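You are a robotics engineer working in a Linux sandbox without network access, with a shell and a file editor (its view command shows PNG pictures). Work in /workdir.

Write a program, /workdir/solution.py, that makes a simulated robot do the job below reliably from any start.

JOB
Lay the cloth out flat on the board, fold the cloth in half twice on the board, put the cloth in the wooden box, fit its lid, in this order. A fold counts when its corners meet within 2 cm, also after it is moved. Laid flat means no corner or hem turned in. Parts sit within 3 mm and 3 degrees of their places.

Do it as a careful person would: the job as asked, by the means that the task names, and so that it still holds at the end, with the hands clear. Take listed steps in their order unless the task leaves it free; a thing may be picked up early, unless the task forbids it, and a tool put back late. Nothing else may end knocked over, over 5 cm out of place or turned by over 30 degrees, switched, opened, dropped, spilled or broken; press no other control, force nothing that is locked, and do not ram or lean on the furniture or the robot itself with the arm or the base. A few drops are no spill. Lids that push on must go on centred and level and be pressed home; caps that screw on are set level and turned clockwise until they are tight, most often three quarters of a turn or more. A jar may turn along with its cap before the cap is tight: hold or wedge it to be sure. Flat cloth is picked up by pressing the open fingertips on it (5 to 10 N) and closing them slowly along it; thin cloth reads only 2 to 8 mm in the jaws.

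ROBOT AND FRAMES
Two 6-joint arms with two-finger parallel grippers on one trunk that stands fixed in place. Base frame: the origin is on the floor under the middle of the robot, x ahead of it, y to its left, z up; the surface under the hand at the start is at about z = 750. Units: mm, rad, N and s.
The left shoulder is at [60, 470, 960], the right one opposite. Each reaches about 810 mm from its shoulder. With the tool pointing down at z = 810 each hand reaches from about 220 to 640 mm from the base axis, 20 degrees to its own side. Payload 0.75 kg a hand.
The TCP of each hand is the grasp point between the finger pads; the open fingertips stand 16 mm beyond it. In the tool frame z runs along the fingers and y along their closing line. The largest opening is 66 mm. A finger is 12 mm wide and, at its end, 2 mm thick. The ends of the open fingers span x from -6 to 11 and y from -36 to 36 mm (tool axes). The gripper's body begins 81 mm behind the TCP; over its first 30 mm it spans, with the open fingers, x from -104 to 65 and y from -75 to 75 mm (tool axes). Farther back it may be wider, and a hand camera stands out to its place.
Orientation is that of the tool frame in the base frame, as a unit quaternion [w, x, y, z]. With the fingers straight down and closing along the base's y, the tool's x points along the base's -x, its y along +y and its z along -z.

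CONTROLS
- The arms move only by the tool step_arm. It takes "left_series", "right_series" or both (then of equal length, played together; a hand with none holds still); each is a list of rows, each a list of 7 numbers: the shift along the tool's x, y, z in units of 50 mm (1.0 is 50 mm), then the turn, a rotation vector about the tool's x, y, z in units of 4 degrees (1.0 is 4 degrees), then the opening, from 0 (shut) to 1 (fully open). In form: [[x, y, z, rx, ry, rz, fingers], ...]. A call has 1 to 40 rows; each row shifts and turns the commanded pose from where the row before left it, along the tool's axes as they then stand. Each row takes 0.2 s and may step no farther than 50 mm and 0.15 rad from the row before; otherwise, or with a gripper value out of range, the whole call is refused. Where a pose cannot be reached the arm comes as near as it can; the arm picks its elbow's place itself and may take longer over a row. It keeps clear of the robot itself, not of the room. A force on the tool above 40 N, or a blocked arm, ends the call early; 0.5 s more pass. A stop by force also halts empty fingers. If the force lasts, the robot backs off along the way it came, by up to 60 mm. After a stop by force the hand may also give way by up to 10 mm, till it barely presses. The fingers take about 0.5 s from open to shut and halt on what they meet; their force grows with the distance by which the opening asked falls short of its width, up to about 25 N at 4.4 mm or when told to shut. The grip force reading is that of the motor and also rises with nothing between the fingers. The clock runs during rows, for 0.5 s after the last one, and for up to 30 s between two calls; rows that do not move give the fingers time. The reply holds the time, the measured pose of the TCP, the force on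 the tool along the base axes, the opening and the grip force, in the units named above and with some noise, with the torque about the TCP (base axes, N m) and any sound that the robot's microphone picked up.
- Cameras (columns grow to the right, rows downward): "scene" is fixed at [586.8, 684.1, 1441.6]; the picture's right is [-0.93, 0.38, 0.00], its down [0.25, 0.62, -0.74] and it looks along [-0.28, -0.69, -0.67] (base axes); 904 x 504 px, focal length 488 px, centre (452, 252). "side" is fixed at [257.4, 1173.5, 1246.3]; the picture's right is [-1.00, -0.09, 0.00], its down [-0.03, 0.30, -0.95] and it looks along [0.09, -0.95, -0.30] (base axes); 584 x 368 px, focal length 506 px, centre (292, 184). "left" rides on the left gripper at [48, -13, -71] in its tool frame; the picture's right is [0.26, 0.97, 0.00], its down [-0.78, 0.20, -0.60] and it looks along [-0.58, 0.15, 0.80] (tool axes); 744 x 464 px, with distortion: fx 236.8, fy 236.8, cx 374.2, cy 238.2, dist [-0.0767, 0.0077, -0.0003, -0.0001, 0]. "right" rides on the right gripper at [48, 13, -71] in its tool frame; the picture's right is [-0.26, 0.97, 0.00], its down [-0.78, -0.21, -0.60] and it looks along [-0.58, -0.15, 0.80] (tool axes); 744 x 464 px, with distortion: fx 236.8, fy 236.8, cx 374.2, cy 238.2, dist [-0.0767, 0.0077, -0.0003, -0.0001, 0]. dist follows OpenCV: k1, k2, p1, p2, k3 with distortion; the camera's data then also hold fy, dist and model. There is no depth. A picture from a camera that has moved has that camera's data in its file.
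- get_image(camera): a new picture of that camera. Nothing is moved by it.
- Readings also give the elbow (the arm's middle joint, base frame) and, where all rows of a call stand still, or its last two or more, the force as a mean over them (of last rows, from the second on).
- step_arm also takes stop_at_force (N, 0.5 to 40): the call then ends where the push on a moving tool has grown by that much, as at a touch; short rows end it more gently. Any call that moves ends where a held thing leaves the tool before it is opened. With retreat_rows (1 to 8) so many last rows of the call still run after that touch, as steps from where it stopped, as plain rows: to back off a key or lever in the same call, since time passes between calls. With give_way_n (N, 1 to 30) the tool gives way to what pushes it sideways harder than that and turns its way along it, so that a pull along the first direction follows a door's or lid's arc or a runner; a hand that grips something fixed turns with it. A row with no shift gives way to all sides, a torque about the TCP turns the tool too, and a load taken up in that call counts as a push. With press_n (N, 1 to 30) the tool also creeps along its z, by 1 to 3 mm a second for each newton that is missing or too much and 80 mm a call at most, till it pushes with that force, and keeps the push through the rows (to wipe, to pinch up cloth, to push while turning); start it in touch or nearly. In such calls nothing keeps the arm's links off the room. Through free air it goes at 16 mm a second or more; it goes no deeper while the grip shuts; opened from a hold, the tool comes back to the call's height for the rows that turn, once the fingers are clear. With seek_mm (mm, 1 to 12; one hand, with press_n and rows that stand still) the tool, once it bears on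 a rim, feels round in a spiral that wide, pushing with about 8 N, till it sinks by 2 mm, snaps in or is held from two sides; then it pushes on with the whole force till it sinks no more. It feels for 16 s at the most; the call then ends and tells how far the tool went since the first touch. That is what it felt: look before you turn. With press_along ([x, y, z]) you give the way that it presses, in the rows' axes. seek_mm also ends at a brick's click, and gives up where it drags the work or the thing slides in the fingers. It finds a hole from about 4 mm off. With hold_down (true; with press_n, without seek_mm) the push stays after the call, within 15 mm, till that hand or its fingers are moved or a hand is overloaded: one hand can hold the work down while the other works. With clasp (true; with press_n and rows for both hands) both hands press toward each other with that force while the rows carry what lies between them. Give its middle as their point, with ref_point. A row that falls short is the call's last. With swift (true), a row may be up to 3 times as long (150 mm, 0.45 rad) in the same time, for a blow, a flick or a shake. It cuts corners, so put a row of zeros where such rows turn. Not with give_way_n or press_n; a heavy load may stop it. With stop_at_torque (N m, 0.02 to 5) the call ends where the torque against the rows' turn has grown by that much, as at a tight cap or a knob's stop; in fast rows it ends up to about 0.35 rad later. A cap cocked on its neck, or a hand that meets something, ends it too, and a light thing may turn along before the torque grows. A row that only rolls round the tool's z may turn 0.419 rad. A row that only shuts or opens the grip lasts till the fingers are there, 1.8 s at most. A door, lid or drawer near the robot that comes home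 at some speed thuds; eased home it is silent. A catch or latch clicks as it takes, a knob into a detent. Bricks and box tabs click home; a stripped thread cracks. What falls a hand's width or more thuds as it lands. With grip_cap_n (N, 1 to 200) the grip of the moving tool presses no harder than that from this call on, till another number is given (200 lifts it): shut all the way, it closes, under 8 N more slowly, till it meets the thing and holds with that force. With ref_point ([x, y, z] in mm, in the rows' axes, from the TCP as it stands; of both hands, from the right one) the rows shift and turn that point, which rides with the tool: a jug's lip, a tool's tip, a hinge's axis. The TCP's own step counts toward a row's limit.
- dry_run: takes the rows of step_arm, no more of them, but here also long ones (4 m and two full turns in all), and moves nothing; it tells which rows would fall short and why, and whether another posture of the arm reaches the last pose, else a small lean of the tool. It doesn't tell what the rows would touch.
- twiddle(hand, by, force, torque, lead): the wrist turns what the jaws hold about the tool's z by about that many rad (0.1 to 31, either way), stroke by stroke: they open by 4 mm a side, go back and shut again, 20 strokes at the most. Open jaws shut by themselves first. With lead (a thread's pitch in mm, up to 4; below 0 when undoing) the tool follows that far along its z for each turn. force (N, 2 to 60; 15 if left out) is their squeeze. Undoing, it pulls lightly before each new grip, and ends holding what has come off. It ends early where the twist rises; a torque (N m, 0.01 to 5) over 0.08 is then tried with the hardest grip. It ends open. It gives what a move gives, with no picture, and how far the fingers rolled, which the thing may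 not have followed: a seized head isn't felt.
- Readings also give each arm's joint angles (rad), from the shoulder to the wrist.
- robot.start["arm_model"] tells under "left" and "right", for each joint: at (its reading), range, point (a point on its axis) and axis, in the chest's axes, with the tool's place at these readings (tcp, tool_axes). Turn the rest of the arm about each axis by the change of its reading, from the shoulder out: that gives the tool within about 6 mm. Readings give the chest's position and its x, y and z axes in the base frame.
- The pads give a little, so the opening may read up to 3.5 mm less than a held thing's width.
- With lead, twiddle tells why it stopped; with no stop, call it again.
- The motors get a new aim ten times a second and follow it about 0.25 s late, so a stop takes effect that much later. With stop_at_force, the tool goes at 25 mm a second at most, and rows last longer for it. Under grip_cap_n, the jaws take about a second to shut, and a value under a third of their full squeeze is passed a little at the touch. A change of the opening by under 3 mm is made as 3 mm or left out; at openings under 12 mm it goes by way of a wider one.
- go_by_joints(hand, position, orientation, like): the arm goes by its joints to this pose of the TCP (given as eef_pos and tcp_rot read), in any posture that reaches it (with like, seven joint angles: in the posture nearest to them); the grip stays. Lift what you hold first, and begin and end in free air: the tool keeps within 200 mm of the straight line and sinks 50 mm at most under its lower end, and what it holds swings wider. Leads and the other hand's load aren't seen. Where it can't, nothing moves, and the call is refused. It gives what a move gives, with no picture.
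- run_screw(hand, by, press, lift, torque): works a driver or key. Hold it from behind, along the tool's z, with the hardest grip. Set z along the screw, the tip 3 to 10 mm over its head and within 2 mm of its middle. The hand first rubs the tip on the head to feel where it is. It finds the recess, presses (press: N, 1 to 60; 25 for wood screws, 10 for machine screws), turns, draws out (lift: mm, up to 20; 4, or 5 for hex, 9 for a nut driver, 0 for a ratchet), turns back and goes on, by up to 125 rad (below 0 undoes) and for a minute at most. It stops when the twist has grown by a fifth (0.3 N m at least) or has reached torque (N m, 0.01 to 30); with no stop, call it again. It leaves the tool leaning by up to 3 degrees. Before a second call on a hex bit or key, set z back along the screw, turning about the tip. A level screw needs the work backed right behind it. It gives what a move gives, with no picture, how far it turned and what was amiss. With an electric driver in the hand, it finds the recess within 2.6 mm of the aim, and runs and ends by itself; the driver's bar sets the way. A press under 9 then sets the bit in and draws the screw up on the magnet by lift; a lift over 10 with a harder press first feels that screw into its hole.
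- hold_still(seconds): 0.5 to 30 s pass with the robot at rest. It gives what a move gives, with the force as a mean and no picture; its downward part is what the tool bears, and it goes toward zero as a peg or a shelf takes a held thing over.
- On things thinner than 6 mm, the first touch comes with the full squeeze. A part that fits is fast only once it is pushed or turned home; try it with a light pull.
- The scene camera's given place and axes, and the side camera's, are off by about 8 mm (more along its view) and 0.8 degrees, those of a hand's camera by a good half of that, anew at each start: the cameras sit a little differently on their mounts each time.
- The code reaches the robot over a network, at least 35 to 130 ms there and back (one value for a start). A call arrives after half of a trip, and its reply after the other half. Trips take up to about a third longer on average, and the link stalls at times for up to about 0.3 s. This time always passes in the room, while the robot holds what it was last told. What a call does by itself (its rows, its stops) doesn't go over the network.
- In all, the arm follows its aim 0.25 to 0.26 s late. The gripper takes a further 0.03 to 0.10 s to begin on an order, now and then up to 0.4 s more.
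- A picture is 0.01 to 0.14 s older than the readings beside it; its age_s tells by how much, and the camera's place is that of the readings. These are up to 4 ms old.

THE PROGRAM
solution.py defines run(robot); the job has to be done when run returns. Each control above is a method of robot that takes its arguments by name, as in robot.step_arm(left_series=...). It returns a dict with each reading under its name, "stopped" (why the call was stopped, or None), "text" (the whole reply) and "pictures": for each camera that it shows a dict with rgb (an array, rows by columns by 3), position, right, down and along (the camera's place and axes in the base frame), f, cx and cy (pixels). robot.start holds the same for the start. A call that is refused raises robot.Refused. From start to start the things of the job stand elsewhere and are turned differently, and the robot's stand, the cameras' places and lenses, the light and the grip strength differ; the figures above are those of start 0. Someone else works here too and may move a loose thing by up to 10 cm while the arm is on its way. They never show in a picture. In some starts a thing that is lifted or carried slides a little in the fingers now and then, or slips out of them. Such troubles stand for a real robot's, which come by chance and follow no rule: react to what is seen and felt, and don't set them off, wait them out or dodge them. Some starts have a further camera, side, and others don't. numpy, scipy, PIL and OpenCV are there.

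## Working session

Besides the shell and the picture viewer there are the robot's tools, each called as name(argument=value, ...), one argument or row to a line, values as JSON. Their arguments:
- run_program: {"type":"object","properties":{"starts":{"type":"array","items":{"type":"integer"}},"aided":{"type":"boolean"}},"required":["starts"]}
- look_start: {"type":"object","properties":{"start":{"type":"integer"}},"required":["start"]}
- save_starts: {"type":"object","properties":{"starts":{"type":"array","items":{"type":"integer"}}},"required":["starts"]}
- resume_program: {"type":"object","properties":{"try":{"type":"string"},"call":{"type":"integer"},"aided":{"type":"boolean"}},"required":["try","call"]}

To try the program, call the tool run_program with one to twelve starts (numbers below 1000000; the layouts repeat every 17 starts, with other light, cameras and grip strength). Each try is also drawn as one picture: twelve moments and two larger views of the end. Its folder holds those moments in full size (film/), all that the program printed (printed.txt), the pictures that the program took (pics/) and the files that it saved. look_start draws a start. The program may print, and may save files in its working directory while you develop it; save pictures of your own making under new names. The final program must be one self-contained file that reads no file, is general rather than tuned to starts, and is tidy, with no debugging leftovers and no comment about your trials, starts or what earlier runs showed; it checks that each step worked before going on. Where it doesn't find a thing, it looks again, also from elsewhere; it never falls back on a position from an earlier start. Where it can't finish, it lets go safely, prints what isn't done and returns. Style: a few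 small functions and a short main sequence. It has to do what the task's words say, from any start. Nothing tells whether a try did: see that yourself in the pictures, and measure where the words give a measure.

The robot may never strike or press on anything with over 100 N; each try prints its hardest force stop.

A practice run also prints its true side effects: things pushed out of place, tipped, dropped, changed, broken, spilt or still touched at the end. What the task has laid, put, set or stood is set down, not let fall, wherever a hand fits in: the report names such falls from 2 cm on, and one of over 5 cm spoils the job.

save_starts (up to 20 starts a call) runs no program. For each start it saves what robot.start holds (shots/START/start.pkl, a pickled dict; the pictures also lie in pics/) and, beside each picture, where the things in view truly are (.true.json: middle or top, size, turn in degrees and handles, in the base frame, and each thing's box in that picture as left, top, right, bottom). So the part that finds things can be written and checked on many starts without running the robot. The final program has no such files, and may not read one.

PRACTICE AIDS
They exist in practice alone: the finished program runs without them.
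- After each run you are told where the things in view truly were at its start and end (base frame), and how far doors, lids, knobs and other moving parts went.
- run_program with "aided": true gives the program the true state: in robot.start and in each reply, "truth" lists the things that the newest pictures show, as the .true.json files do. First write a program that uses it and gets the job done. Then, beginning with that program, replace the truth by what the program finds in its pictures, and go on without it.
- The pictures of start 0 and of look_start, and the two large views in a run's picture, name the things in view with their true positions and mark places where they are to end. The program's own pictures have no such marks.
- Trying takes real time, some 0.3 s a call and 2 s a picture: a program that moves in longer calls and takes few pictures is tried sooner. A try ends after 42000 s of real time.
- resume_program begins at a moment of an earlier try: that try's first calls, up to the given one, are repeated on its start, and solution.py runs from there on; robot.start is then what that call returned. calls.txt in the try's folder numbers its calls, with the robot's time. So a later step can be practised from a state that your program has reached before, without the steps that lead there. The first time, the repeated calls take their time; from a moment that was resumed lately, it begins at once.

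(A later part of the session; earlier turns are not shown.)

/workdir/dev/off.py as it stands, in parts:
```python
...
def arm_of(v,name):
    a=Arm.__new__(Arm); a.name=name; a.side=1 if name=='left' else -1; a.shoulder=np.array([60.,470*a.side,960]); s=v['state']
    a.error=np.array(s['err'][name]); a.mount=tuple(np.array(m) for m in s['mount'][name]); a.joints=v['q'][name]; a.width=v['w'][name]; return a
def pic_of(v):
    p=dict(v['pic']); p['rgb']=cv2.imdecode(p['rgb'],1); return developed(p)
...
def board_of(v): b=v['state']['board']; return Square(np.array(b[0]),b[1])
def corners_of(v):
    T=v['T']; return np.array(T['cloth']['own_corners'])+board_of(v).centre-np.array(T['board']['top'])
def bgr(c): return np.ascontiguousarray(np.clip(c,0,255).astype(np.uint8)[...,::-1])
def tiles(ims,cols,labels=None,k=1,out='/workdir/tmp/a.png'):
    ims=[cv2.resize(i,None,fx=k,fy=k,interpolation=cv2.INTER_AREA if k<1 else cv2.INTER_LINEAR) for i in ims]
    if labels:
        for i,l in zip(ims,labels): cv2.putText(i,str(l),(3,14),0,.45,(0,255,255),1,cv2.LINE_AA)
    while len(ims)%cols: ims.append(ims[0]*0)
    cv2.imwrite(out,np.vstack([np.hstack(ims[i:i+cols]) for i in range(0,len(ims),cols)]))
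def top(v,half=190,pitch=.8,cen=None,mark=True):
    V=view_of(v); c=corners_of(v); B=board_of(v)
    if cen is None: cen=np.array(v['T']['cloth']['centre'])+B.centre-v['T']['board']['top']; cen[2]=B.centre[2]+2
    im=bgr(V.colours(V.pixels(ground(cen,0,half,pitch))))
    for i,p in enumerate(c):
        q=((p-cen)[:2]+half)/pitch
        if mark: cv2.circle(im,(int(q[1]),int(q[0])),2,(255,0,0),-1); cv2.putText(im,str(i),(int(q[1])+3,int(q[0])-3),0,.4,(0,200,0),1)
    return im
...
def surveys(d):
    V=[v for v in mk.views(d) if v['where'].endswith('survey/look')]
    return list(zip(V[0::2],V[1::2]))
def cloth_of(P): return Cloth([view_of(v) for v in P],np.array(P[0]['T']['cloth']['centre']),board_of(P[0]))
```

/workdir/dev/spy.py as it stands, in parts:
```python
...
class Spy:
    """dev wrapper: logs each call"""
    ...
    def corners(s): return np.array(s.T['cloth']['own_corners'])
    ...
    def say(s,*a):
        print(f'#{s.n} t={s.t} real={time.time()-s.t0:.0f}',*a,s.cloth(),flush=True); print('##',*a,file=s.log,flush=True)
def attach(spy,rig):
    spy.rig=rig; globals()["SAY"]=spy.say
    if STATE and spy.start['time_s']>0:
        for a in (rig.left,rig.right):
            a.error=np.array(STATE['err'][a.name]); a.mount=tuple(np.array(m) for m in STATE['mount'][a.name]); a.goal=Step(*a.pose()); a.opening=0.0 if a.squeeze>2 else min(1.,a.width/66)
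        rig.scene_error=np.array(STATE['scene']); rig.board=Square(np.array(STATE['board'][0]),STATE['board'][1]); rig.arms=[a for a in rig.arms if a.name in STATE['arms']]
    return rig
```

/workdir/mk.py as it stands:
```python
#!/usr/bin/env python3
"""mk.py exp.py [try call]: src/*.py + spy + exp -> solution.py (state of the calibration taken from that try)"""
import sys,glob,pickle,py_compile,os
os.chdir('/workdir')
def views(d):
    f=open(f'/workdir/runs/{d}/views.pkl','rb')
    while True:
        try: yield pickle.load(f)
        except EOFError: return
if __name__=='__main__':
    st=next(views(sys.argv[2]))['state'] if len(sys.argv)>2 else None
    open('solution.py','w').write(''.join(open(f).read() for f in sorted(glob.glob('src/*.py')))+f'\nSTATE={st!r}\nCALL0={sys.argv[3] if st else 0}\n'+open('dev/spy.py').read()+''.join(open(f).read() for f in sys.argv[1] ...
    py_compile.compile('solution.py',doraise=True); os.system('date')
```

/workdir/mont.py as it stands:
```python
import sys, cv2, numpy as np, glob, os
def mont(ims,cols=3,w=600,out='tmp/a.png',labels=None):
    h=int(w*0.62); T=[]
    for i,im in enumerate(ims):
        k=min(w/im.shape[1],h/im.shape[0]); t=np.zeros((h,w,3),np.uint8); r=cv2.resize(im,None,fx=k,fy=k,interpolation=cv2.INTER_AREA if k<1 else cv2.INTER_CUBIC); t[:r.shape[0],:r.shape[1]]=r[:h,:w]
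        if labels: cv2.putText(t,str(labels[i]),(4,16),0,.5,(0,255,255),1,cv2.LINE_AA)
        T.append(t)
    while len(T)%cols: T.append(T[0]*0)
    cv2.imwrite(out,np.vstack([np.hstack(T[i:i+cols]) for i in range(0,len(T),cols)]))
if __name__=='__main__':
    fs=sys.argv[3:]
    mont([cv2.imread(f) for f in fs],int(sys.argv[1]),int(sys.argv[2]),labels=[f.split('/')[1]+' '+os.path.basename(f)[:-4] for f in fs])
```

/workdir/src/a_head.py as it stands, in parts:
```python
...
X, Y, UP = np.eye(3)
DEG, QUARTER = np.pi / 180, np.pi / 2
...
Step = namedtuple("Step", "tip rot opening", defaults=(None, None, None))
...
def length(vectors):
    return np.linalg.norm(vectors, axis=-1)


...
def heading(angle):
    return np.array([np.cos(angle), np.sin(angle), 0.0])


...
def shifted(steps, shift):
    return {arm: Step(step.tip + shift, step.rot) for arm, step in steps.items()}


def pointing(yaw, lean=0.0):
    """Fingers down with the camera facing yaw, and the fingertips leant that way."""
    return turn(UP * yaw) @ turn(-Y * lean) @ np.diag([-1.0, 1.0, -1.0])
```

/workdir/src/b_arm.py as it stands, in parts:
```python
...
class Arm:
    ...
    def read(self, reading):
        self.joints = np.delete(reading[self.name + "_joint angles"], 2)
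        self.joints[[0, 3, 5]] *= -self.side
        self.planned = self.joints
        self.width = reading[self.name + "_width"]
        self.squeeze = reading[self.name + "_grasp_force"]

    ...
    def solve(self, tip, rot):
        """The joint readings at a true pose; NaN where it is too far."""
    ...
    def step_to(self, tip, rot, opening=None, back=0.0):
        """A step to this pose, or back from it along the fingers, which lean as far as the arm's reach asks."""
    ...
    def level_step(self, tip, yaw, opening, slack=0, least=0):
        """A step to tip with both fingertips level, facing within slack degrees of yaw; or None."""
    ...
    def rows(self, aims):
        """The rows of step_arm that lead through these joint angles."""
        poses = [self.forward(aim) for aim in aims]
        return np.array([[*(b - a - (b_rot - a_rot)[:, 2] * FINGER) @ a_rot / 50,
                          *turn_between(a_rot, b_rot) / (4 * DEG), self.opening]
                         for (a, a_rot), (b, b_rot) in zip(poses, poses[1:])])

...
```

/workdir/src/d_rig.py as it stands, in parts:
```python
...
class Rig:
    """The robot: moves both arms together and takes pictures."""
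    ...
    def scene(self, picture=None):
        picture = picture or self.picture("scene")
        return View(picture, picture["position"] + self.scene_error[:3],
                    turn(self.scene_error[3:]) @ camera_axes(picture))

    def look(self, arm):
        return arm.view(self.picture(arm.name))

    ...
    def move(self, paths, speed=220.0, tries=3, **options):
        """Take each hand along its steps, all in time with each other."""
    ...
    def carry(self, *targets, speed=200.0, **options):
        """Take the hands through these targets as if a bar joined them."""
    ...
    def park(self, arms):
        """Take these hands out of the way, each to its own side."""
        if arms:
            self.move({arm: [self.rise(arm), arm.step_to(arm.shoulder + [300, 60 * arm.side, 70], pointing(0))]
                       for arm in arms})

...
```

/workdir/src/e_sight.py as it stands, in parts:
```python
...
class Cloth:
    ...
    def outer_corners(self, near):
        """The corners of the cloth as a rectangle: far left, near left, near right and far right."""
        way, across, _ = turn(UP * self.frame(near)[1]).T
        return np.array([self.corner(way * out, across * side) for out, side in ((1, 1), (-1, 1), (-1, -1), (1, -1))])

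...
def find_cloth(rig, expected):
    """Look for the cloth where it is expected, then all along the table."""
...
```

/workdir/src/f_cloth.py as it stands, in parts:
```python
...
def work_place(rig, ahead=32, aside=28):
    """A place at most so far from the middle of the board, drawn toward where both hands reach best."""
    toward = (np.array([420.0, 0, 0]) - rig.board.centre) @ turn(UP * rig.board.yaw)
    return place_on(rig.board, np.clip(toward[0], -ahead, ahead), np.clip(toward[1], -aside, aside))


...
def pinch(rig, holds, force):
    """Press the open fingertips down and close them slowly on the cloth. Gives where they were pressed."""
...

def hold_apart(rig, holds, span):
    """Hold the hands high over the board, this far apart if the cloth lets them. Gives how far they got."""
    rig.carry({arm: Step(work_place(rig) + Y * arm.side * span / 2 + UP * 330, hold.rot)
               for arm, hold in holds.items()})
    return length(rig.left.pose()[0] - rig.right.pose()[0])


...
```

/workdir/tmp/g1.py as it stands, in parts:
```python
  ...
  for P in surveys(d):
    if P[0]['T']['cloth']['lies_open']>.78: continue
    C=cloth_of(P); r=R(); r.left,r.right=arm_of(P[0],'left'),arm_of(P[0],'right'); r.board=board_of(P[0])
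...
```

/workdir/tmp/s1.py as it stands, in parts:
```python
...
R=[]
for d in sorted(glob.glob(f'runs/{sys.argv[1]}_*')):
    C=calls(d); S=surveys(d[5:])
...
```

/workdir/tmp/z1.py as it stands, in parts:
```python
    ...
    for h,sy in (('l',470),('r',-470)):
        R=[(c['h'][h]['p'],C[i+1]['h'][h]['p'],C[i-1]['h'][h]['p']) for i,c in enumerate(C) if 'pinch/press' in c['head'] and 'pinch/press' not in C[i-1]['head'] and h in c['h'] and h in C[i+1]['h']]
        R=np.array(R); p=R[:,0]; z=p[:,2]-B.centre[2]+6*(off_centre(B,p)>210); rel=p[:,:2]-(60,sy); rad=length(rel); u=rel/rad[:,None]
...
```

View /workdir/tmp/a.png

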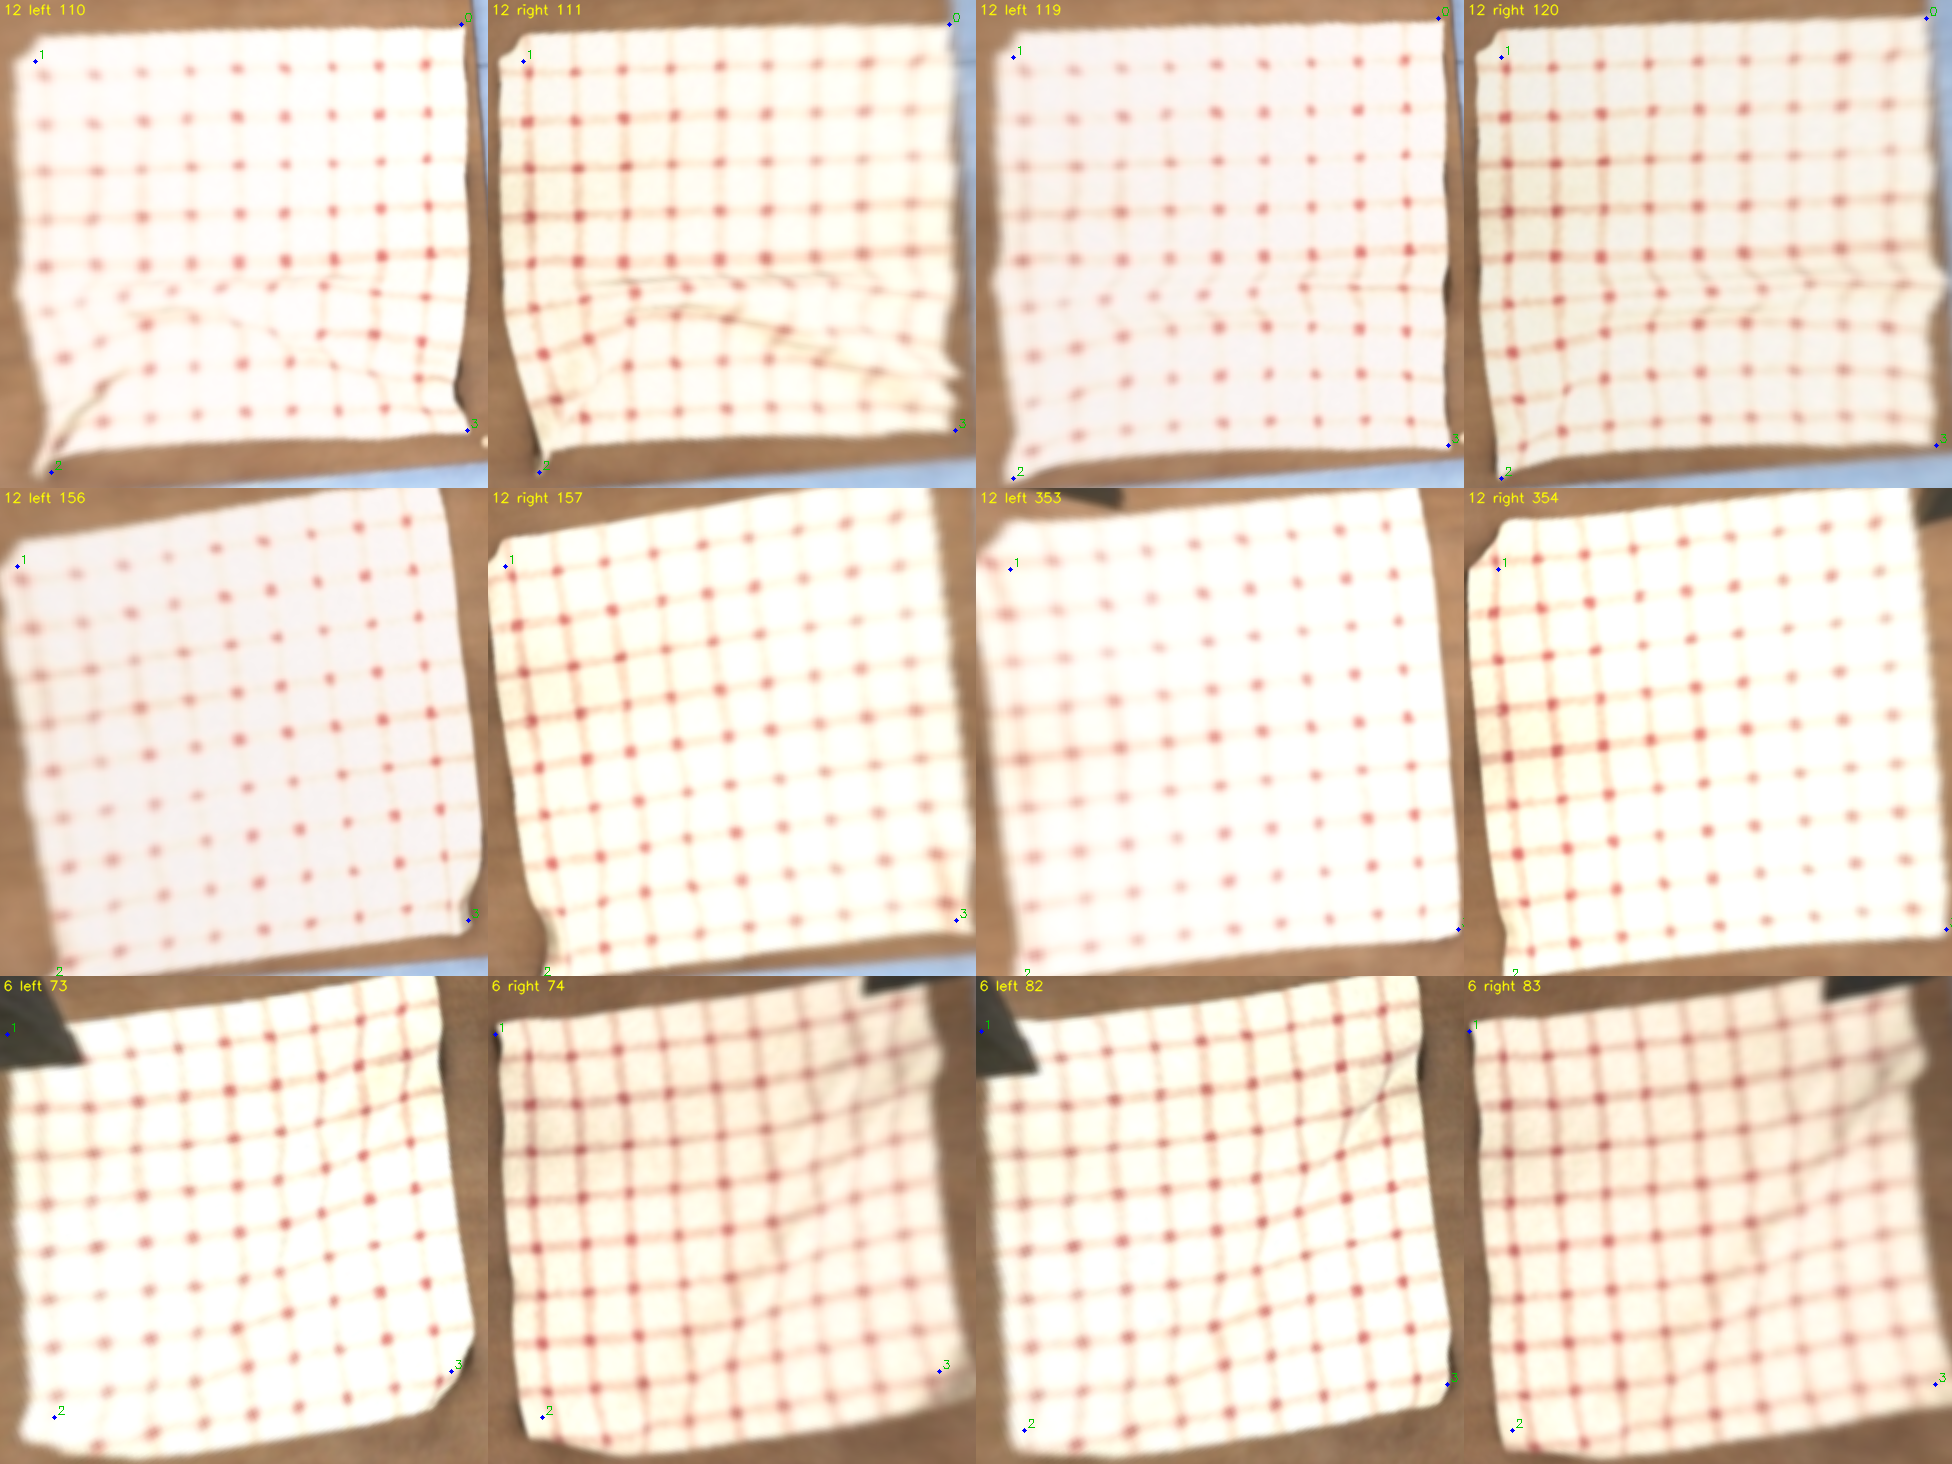

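```bash
cd /workdir && grep -E "^#(21|37|50|68|95|111|120) " runs/050_start12/printed.txt | cut -c1-260; cat > dev/e22.py <<'E'
P={'h':4,'v':'c'}
def closeups(rig,arm,p,faces,dist=45,up=25,lean=35):
    for face in faces:
        with suppress(Trouble):
            st=arm.step_to(p-heading(face)*dist+UP*up,pointing(face,lean*DEG),1.0)
            rig.move({arm:[arm.step_to(st.tip+UP*60,st.rot,1.0),st,Step()]}); rig.look(arm); rig.move({arm:[arm.step_to(st.tip+UP*60,st.rot,1.0)]})
def run(robot):
    spy=Spy(robot); rig=attach(spy,Rig(spy))
    try:
        cloth=find_cloth(rig,work_place(rig)); C=cloth.outer_corners(rig.board.yaw); p=C[2]; SAY(C)
        rig.park([rig.left]); closeups(rig,rig.right,p+heading(.8)*12,(1.2,1.57,2.2),35,12,45)
        hold={rig.left:rig.left.level_step(p+heading(.9)*110,-1.8,.7,30)}
        pinch(rig,hold,7); rig.carry(shifted(hold,UP*150+X*60)); SAY('lifted')
        rig.scene(); q=spy.corners()[1]+rig.board.centre-spy.T['board']['top']
        closeups(rig,rig.right,q,(.9,1.57,2.1),40,0,80)
        SAY('seen')
    except Exception: import traceback; spy.say(traceback.format_exc()[-700:])
    print(' '*3000)
E
./mk.py dev/e22.py 050_start12 120
```

```text
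#21 t=27.3 real=66 flat? 0.18 [103. 201.  61. 184.] 15.6 424 [0.51, 0.36, 0.3, 0.2, 0.14] [[262, 338, 743], [244, 256, 755], [429, 312, 743], [314, 359, 743]] open=0.22 top=809.0
#37 t=68.2 real=154 flat? 0.18 [137. 168.  64. 196.] 25.2 119 [0.95, 0.65, 0.59, 0.02, 0.01] [[400, -91, 761], [391, -87, 801], [351, 31, 750], [469, -63, 749]] open=0.19 top=806.0
#50 t=106.2 real=216 flat? 0.36 [333. 147. 303.  39.] 14.0 280 [0.95, 0.93, 0.46, 0.43, 0.02] [[448, 231, 756], [316, 134, 757], [366, -142, 760], [333, 156, 745]] open=0.36 top=789.0
#68 t=140.7 real=297 flat? 0.39 [369.  70. 367.   4.] 13.0 274 [0.99, 0.92, 0.73, 0.56, 0.03] [[382, 189, 754], [246, 76, 749], [298, -209, 749], [246, 85, 752]] open=0.41 top=781.0
#95 t=180.0 real=366 flat? 0.51 [293. 290. 376.  38.] 3.7 281 [1.0, 0.97, 0.71] [[252, 207, 749], [460, 1, 749], [299, -240, 757], [480, -1, 757]] open=0.52 top=766.0
#111 t=215.4 real=432 flat? 0.9 [290. 285. 319. 289.] 15.4 206 [0.93, 0.9, 0.87, 0.4] [[281, 114, 750], [307, -184, 749], [595, -173, 759], [565, 118, 749]] open=0.89 top=775.0
#120 t=235.1 real=449 flat? 0.95 [305. 300. 319. 304.] 15.7 207 [0.95, 0.95, 0.91, 0.44] [[280, 114, 750], [307, -184, 749], [602, -184, 755], [579, 121, 749]] open=0.94 top=764.0
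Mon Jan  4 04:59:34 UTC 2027
```

resume_program(
  try="050_start12",
  call=120,
  aided=true,
)

```text
start 12: the program ran to its end; ended at 286 s after 30 calls; force stops 0; side effects: paste cloth is still touched; picture: runs/055_start12/film.png
truly, at the start (base frame, mm): cloth middle [323.0, 285.0, 763.0], its own corners [[262.0, 338.0, 743.0], [244.0, 256.0, 755.0], [429.0, 312.0, 743.0], [314.0, 359.0, 743.0]], 22% lying open; board top [395.0, -81.0, 748.0], turned -85.0 degrees; cloth box top [337.0, -438.0, 748.0], turned -85.0 degrees; wooden lid middle [592.0, -428.0, 764.0], turned 179.0 degrees; wooden box middle [337.0, -438.0, 765.0], turned -85.0 degrees
truly, at the end (base frame, mm): cloth middle [448.0, -60.0, 797.0], its own corners [[311.0, -49.0, 749.0], [367.0, -121.0, 846.0], [566.0, -209.0, 750.0], [555.0, 106.0, 749.0]], 58% lying open; board top [395.0, -81.0, 748.0], turned -85.0 degrees; cloth box top [337.0, -438.0, 748.0], turned -85.0 degrees; wooden lid middle [592.0, -428.0, 764.0], turned 179.0 degrees; wooden box middle [337.0, -438.0, 765.0], turned -85.0 degrees; laurel jar middle [768.0, -78.0, 780.0], turned -85.0 degrees; sage jar middle [772.0, -203.0, 789.0], turned -82.0 degrees; benzoin jar middle [773.0, 22.0, 797.0], turned -67.0 degrees; juniper jar middle [758.0, 106.0, 789.0], turned -97.0 degrees; cassia jar middle [799.0, -289.0, 797.0], turned -104.0 degrees
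```

```bash
cd /workdir && ./pp 055_start12 | cut -c1-250; python3 - <<'E'
exec(open('/workdir/dev/off.py').read())
V=[v for v in mk.views('055_start12') if 'closeups' in v['where']]
tiles([bgr(pic_of(v)['rgb'])[60:400,170:570] for v in V],3,[v['n'] for v in V],1.4)
E
```

```text
#126 t=238.0 [[ 574.5 118.8 748.4]
 [ 274.9 116.6 748.4]
 [ 283. -200.2 748.4]
 [ 587.1 -185.8 748.4]] [[280,114,750],[307,-184,749],[602,-184,755],[579,121,749]] o0.94 ^764.0
#143 t=274.7 lifted [[310,-49,749],[366,-121,846],[576,-208,749],[555,107,749]] o0.6 ^912.0
#150 t=285.6 seen [[311,-49,749],[367,-121,846],[566,-209,750],[555,106,749]] o0.58 ^912.0
```

View /workdir/tmp/a.png

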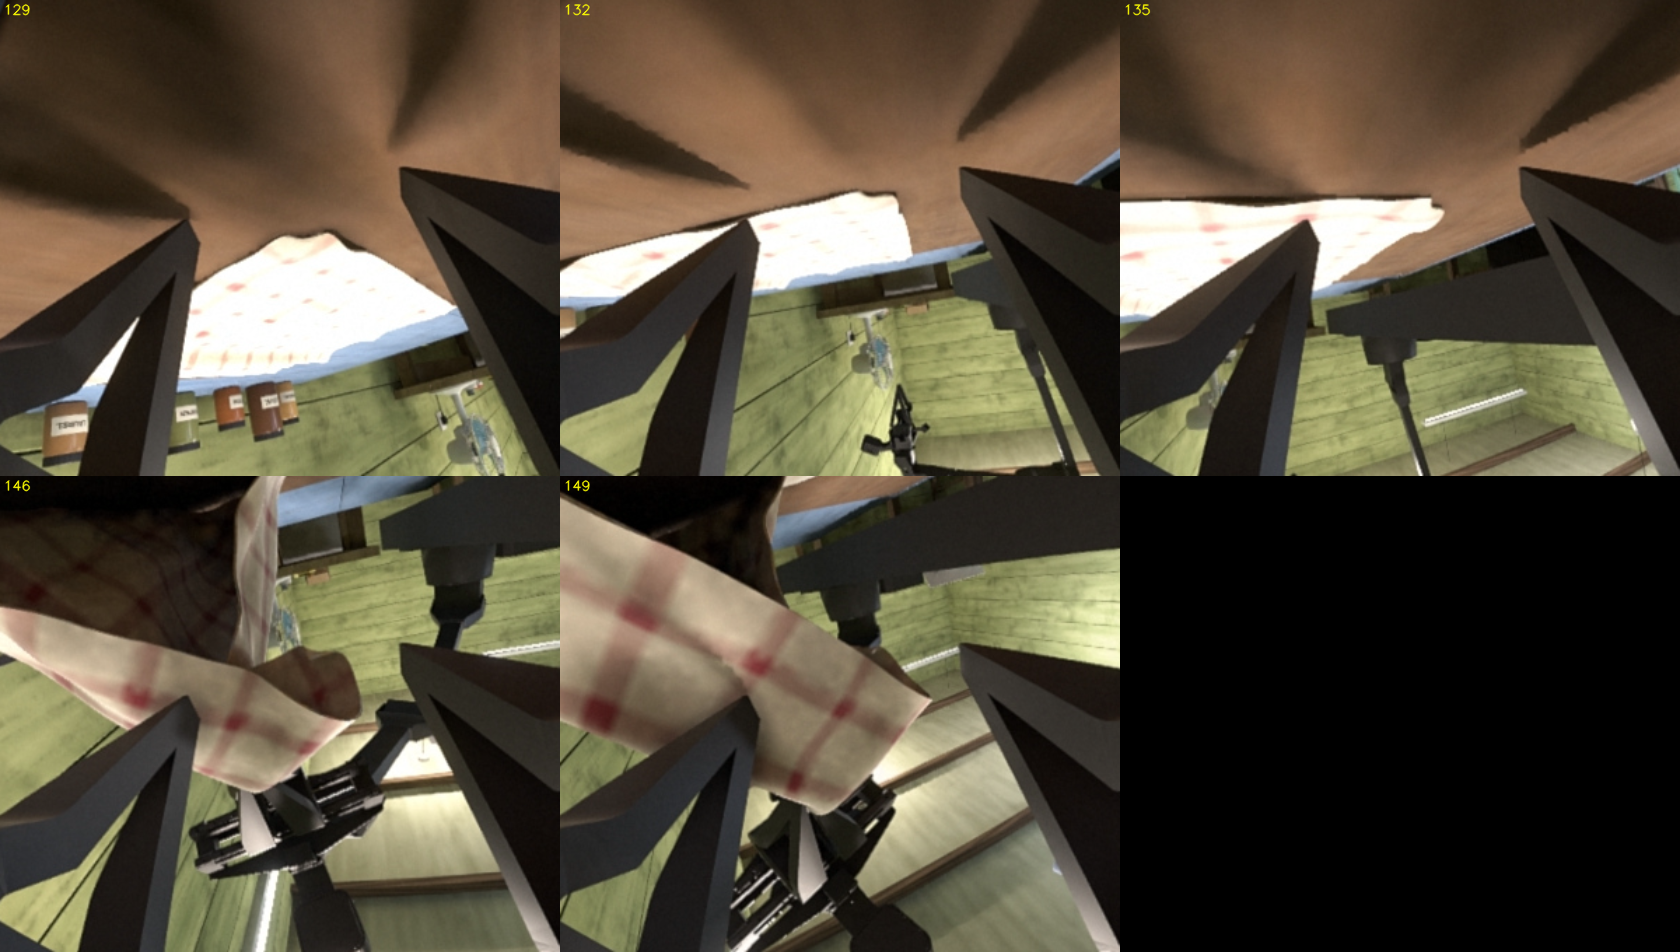

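```bash
cd /workdir && cat > tmp/t1.py <<'E'
"""t1.py RUN: per corner offset of the true corner from my outline corner, in open states. * = held just before"""
exec(open('/workdir/dev/off.py').read())
import re
for d in sorted(glob.glob(f'runs/{sys.argv[1]}_*'),key=lambda d:int(d.split('start')[1])):
    d=d[5:]; rows=[[] for _ in range(5)]
    if len(sys.argv)>2 and d.split('start')[1] not in sys.argv[2:]: continue
    hist=[];n=0
    for l in open(f'runs/{d}/log.txt'):
        if l[0].isdigit(): n=int(l.split()[0]); w=l
        if l.startswith('     cloth') and 'hold_apart' in w: hist.append((n,np.array(eval(l[11:l.index(' open')]))[:,2]))
    last=0
    for P in surveys(d):
        if not ('spread' in P[0]['where']): continue
        o=P[0]['T']['cloth']['lies_open']; H=[z for n,z in hist if last<n<P[0]['n']]; last=P[0]['n']
        if o<.8:
            if rows[0] and rows[0][-1]!='-': [r.append('-') for r in rows]
            continue
        C=cloth_of(P); oc=C.outer_corners(board_of(P[0]).yaw); tc=corners_of(P[0])
        rows[0].append(f"{P[1]['n']:4d}")
        for i in range(4): rows[i+1].append(f"{'*' if H and H[-1][i]>1020 else ''}{int(length((oc-tc[i])[:,:2]).min())}".rjust(4))
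    print(d); [print(''.join(r[:34])) for r in rows]
E
python3 tmp/t1.py 050
```

```text
050_start0
  86  95
  *4   3
   2   4
   3   5
  *4   2
050_start1
 207 216 232 249 258 272 281 298 307
   2   2 *12  11  11  10  10 *19  12
 *28   8  13   8   9 *24  10  13  10
  *8   6   3   3   2  *3   2   3   3
  27  33 *44  45  36  35  39 *44  39
050_start2
 214 228 237 251 260 275 289 298
 *21   4   0  *5   6   4  *5   5
  26 *31  30  39  46 *36  10  12
  12  *1   2   6   2  *9   8   5
  *4   9   8  *9   5   4  *7   4
050_start3
  76  92 101
 *40   2   2
 *10   4   4
   5  *0   3
  15  *5   2
050_start5
 112 121 136 145 159 168 182 191 205 214 235 244 258 267 281 290 304 313 327 336 356 365
  *6   4   3   2  *8   4   4   4  *9   3   4   4  *9   5   3   4  *9   4   1   2  *0  10
 *21  11  22  23 *13  20  20  23 *25  25  26  27 *24  41  27  28  *9  23  20  24 *25  24
   2   5  *4  14  29  36  *9  16   4   5  *8   5   5   6  *8   6   6   7 *10   6   5   4
   5   4  *4   3   5   5 *12  12  12  11 *14  10   6   6 *17  18  17  16 *30  31  25  24
050_start6
  74  83  97 106 120 135 150 164 178 192 206 220 234 248 262
  *2   3  14  13  *3  12  *4  14 *13  14 *14  15 *13  14 *14
  *8   6  19  20 *13  10 *12  13  *9  13  *6   1  *5   3  *3
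  28  22  *9   5  13 *16  19 *15  22  *2  17  *3  27  *5  25
  32  15 *14  14  43 *40   9  *4   3  *6  13  *3  10 *10   7
050_start8
 196 210 219 228 237 246
 *16   5   6   4   6   4
  14 *14  14  13  13  12
   2  *9   9  11   8  10
 *29   1   1   3   0   4
050_start10
 108 122 131 145 159 173 187 201 210
  *6  30   6  *5   7  *2   3  *4   4
   4 *13  13  11 *23  31 *26   9   8
   3 *11  12   5  *4  33 *19  10   9
 *16   9   8 *13  16 *20  16 *22  13
050_start12
 111 120 134 143 157 166 180 189 203 212 226 235 249 258 272 281 295 304 319 331 345 354
   2   3  *7   5   5   5  *6   5   5   6  *6   4   4   3  *6   6   5   5  *8   7   5   6
  26  25 *19  25  25  25 *10  23  25  26  *7   8  19   4 *13  24  21  26 *28  26  42  40
 *18  10  18  16 *13  10  16  17  *5   1  24  23 *11  18   4   3  *3   3   3   4  *1   1
  *6   2   2   1 *11   5   5   4  *9  29   7   6  *5  30   9   7 *10   7   7   8 *12   5
050_start14





050_start15
  90  99 113 122 136 145 159 173 187 203 217 226 243 257 266 280 294 303
   3   3  *3   9  31  16  *7   2  *1   3  *2   2  11  *5   3  18  *6   4
  *4   2   3   3  *4  16  30 *35  55 *58  38  39 *42  45  45 *36  51  52
  *7   0   3   1  *1   1  34 *27  35 *33  43  26 *15  23  20  *3   7   3
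   3   4  *4  27   5   4  *5   1  *4  26 *20  20  25 *24  22  26 *22  25
050_start16
  77- 106 115 129 138 152 170 182 197 206 225 239 248- 279 295 304 318 330
 *12-  *3   1   2   2  *6   4   4  *2   8   9  *1   4-   5  *1   0   2   3
  63-  64  65 *49  51  54  53  53  47  52 *37  45  53-  45 *44  47  49  47
   4-   7   6 *14   6   5   5   4   3   4  *1   3   1- *37   9   7  *5   5
  *4-  *4   3   3   4  *5   6   6  *3   3   4  *2   3-  *2   6   5  *8   5
```

```bash
cd /workdir && cat > tmp/t2.py <<'E'
"""t2.py DIR:corner ...: close-ups of that corner in each survey up to the first open one, with the next pinch"""
exec(open('/workdir/dev/off.py').read())
import re
ims=[];L=[]
for a in sys.argv[1:]:
    d,k=a.split(':'); k=int(k); pin=[]; txt=re.split(r'\n(?=\d)',open(f'runs/{d}/log.txt').read()); 
    for b in txt:
        if 'pinch/press' in b.split('\n')[0]:
            for m in re.finditer(r'\n     ([lr]) \[(.*?)\].*? w=(\S+)',b): pin.append((int(b.split()[0]),np.array(m[2].split(),float),float(m[3])))
    S=surveys(d); row=[]
    for P,Q in zip(S,S[1:]):
        c=corners_of(P[0])[k]; v=P[int(c[1]<0)]; cen=c.copy(); im=top(v,70,.62,cen); t=''
        for n,p,w in pin:
            if P[1]['n']<n<Q[0]['n'] and length((p-c)[:2])<70:
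                q=((p-cen)[:2]+70)/.62; cv2.circle(im,(int(q[1]),int(q[0])),6,(0,0,255),2); t=f' w={w}'
        row.append(im); L.append(f"{d[9:]} #{P[1]['n']} z{c[2]-board_of(v).centre[2]:.0f}{t}")
        if P[0]['T']['cloth']['lies_open']>.8 or len(row)==16: break
    while len(row)%8: row.append(row[0]*0); L.append('')
    ims+=row
for i,l in zip(ims,L): cv2.putText(i,l,(3,14),0,.5,(255,0,0),2)
tiles(ims,8)
E
python3 tmp/t2.py 050_start1:3 050_start12:1 050_start16:1 050_start6:2 050_start6:3 050_start5:1
```

```text
(no output)
```

View /workdir/tmp/a.png

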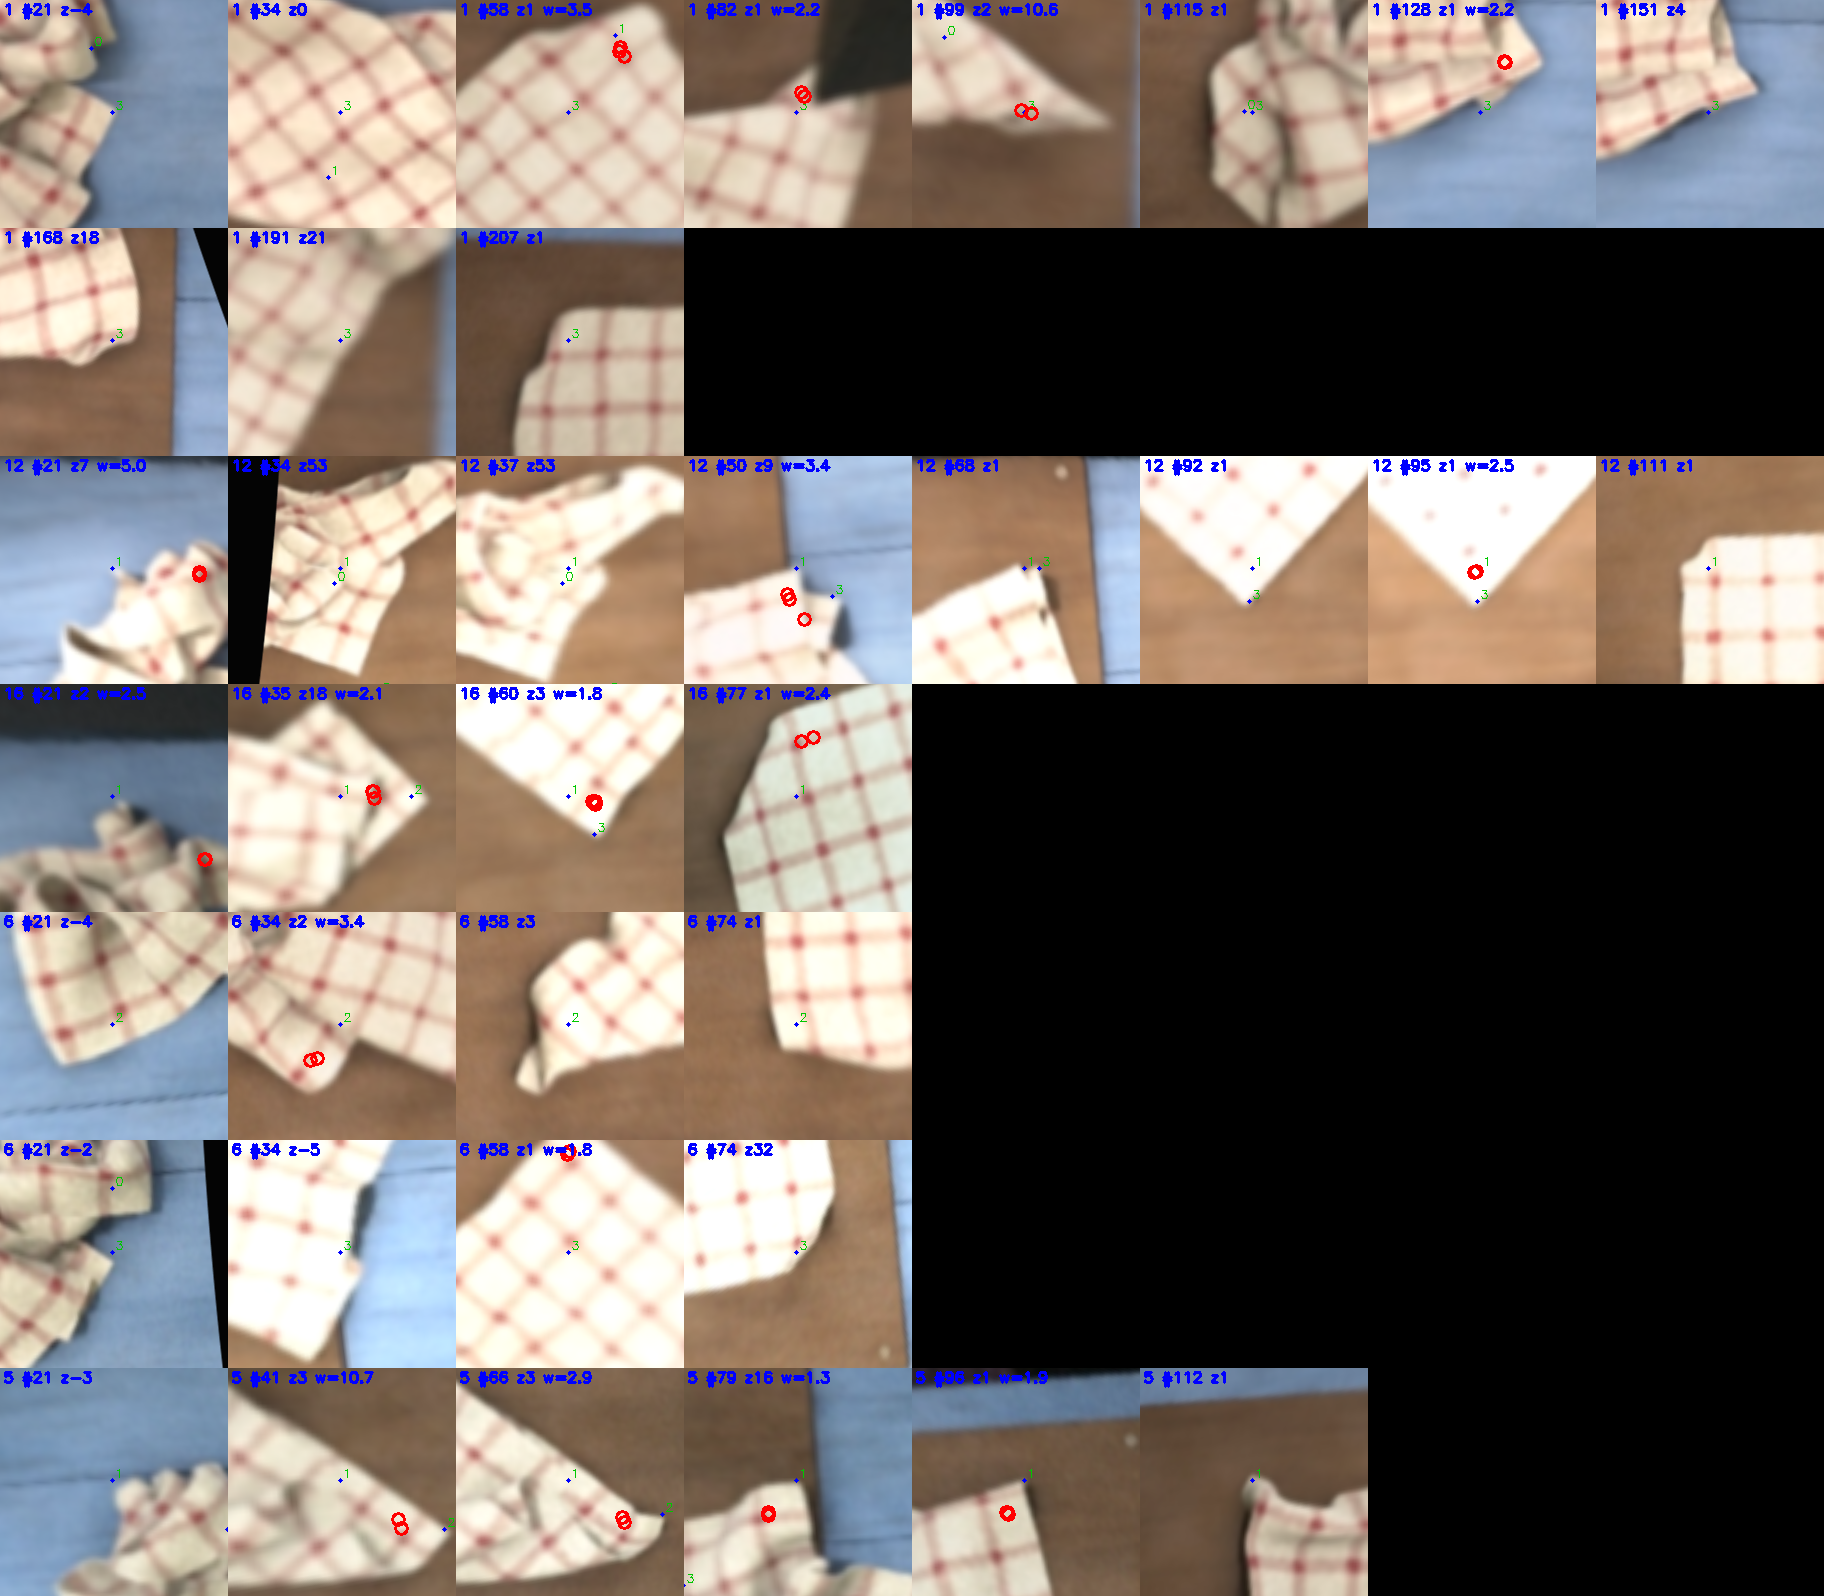

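```bash
cd /workdir && python3 - <<'E'
exec(open('/workdir/dev/off.py').read())
s=pickle.load(open('shots/17/start.pkl','rb'))
for h in ('left','right'): print([ (j['range']) for j in s['arm_model'][h]['joints']] if 'joints' in s['arm_model'][h] else s['arm_model'][h])
v=next(mk.views('055_start12')); a=arm_of(v,'right'); a.error*=0
for z in (870,1000,1150,1300):
  for yaw in (60,90,120):
    print(z,yaw,[ (a.solve(np.array([400.,0,z]),pointing(yaw*DEG,lean*DEG))/DEG).round() for lean in (60,90)])
ims=[cv2.resize(cv2.imread(f),(390,245)) for f in sorted(glob.glob('shots/*/pics/*side*.png'))[:15]]
tiles(ims,5)
E
```

```text
{'at': [0.94283, 0.46129, 0.0, 1.01247, -0.0014, 1.68686, 0.93951], 'range': [[-3.05433, 3.05433], [-1.81514, 1.22173], [0.0, 0.0], [0.03491, 3.10669], [-3.05433, 3.05433], [-1.8326, 2.19911], [-3.05433, 3.05433]], 'point': [[60.0, 470.0, -48.1], [60.0, 470.0, 0.0], [60.0, 470.0, 0.0], [169.8, 318.8, 242.1], [286.7, 157.7, 261.5], [345.2, 77.2, 271.2], [344.2, 78.9, 166.5]], 'axis': [[0.0, 0.0, -1.0], [0.8092, 0.5875, 0.0], [0.0, 0.0, 0.0], [0.8092, 0.5875, 0.0], [-0.5848, 0.8054, -0.097], [0.8091, 0.5877, 0.0014], [0.01, -0.0162, 0.9998]], 'slides': [False, False, False, False, False, False, False], 'tcp': [343.3, 80.4, 71.5], 'tool_axes': [[-1.0, 0.0023, 0.0093], [0.0025, 0.9999, 0.0161], [-0.0092, 0.0162, -0.9998]]}
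{'at': [0.69935, 0.10332, 0.0, 1.66574, -0.00017, 1.38823, 0.69674], 'range': [[-3.05433, 3.05433], [-1.81514, 1.22173], [0.0, 0.0], [0.03491, 3.10669], [-3.05433, 3.05433], [-1.8326, 2.19911], [-3.05433, 3.05433]], 'point': [[60.0, -470.0, -48.0], [60.0, -470.0, 0.0], [60.0, -470.0, 0.0], [129.0, -411.9, 292.3], [279.1, -285.7, 252.8], [354.1, -222.6, 233.1], [352.9, -223.7, 128.4]], 'axis': [[0.0, 0.0, 1.0], [-0.6437, 0.7653, 0.0], [0.0, 0.0, 0.0], [-0.6437, 0.7653, 0.0], [0.7503, 0.6311, -0.197], [-0.6437, 0.7653, -0.0002], [-0.012, -0.0103, -0.9999]], 'slides': [False, False, False, False, False, False, False], 'tcp': [351.8, -224.7, 33.4], 'tool_axes': [[-0.9999, -0.0017, 0.0112], [-0.0018, 0.9999, -0.0103], [-0.0112, -0.0103, -0.9999]]}
870 60 [array([  51.,   28.,  110.,  156.,   19., -161.]), array([  51.,   42.,  114.,  170.,   66., -176.])]
870 90 [array([  40.,   34.,   97.,   89.,   42., -120.]), array([  37.,   47.,  100.,  122.,   71., -152.])]
870 120 [array([  35.,   49.,   68.,   65.,   73., -112.]), array([  32.,   61.,   66.,   91.,   88., -127.])]
1000 60 [array([ 51.,  13., 103.,  60.,   9., -64.]), array([  51.,   21.,  116.,  167.,   48., -171.])]
1000 90 [array([ 40.,  21.,  91.,  69.,  46., -92.]), array([  37.,   29.,  102.,  116.,   63., -137.])]
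1000 120 [array([ 35.,  39.,  60.,  61.,  81., -95.]), array([  32.,   46.,   69.,   91.,   88., -115.])]
1150 60 [array([ 51.,   7.,  82.,  14.,  32., -16.]), array([  51.,    5.,  105.,  155.,   22., -156.])]
1150 90 [array([ 40.,  17.,  68.,  50.,  60., -62.]), array([  37.,   15.,   91.,  102.,   55., -110.])]
1150 120 [array([nan, nan, nan, nan, nan, nan]), array([ 32.,  38.,  55.,  90.,  88., -92.])]
1300 60 [array([51., 20., 31.,  8., 69., -7.]), array([ 51.,   2.,  80.,  50.,  12., -49.])]
1300 90 [array([nan, nan, nan, nan, nan, nan]), array([ 37.,  14.,  63.,  81.,  54., -75.])]
1300 120 [array([nan, nan, nan, nan, nan, nan]), array([nan, nan, nan, nan, nan, nan])]
```

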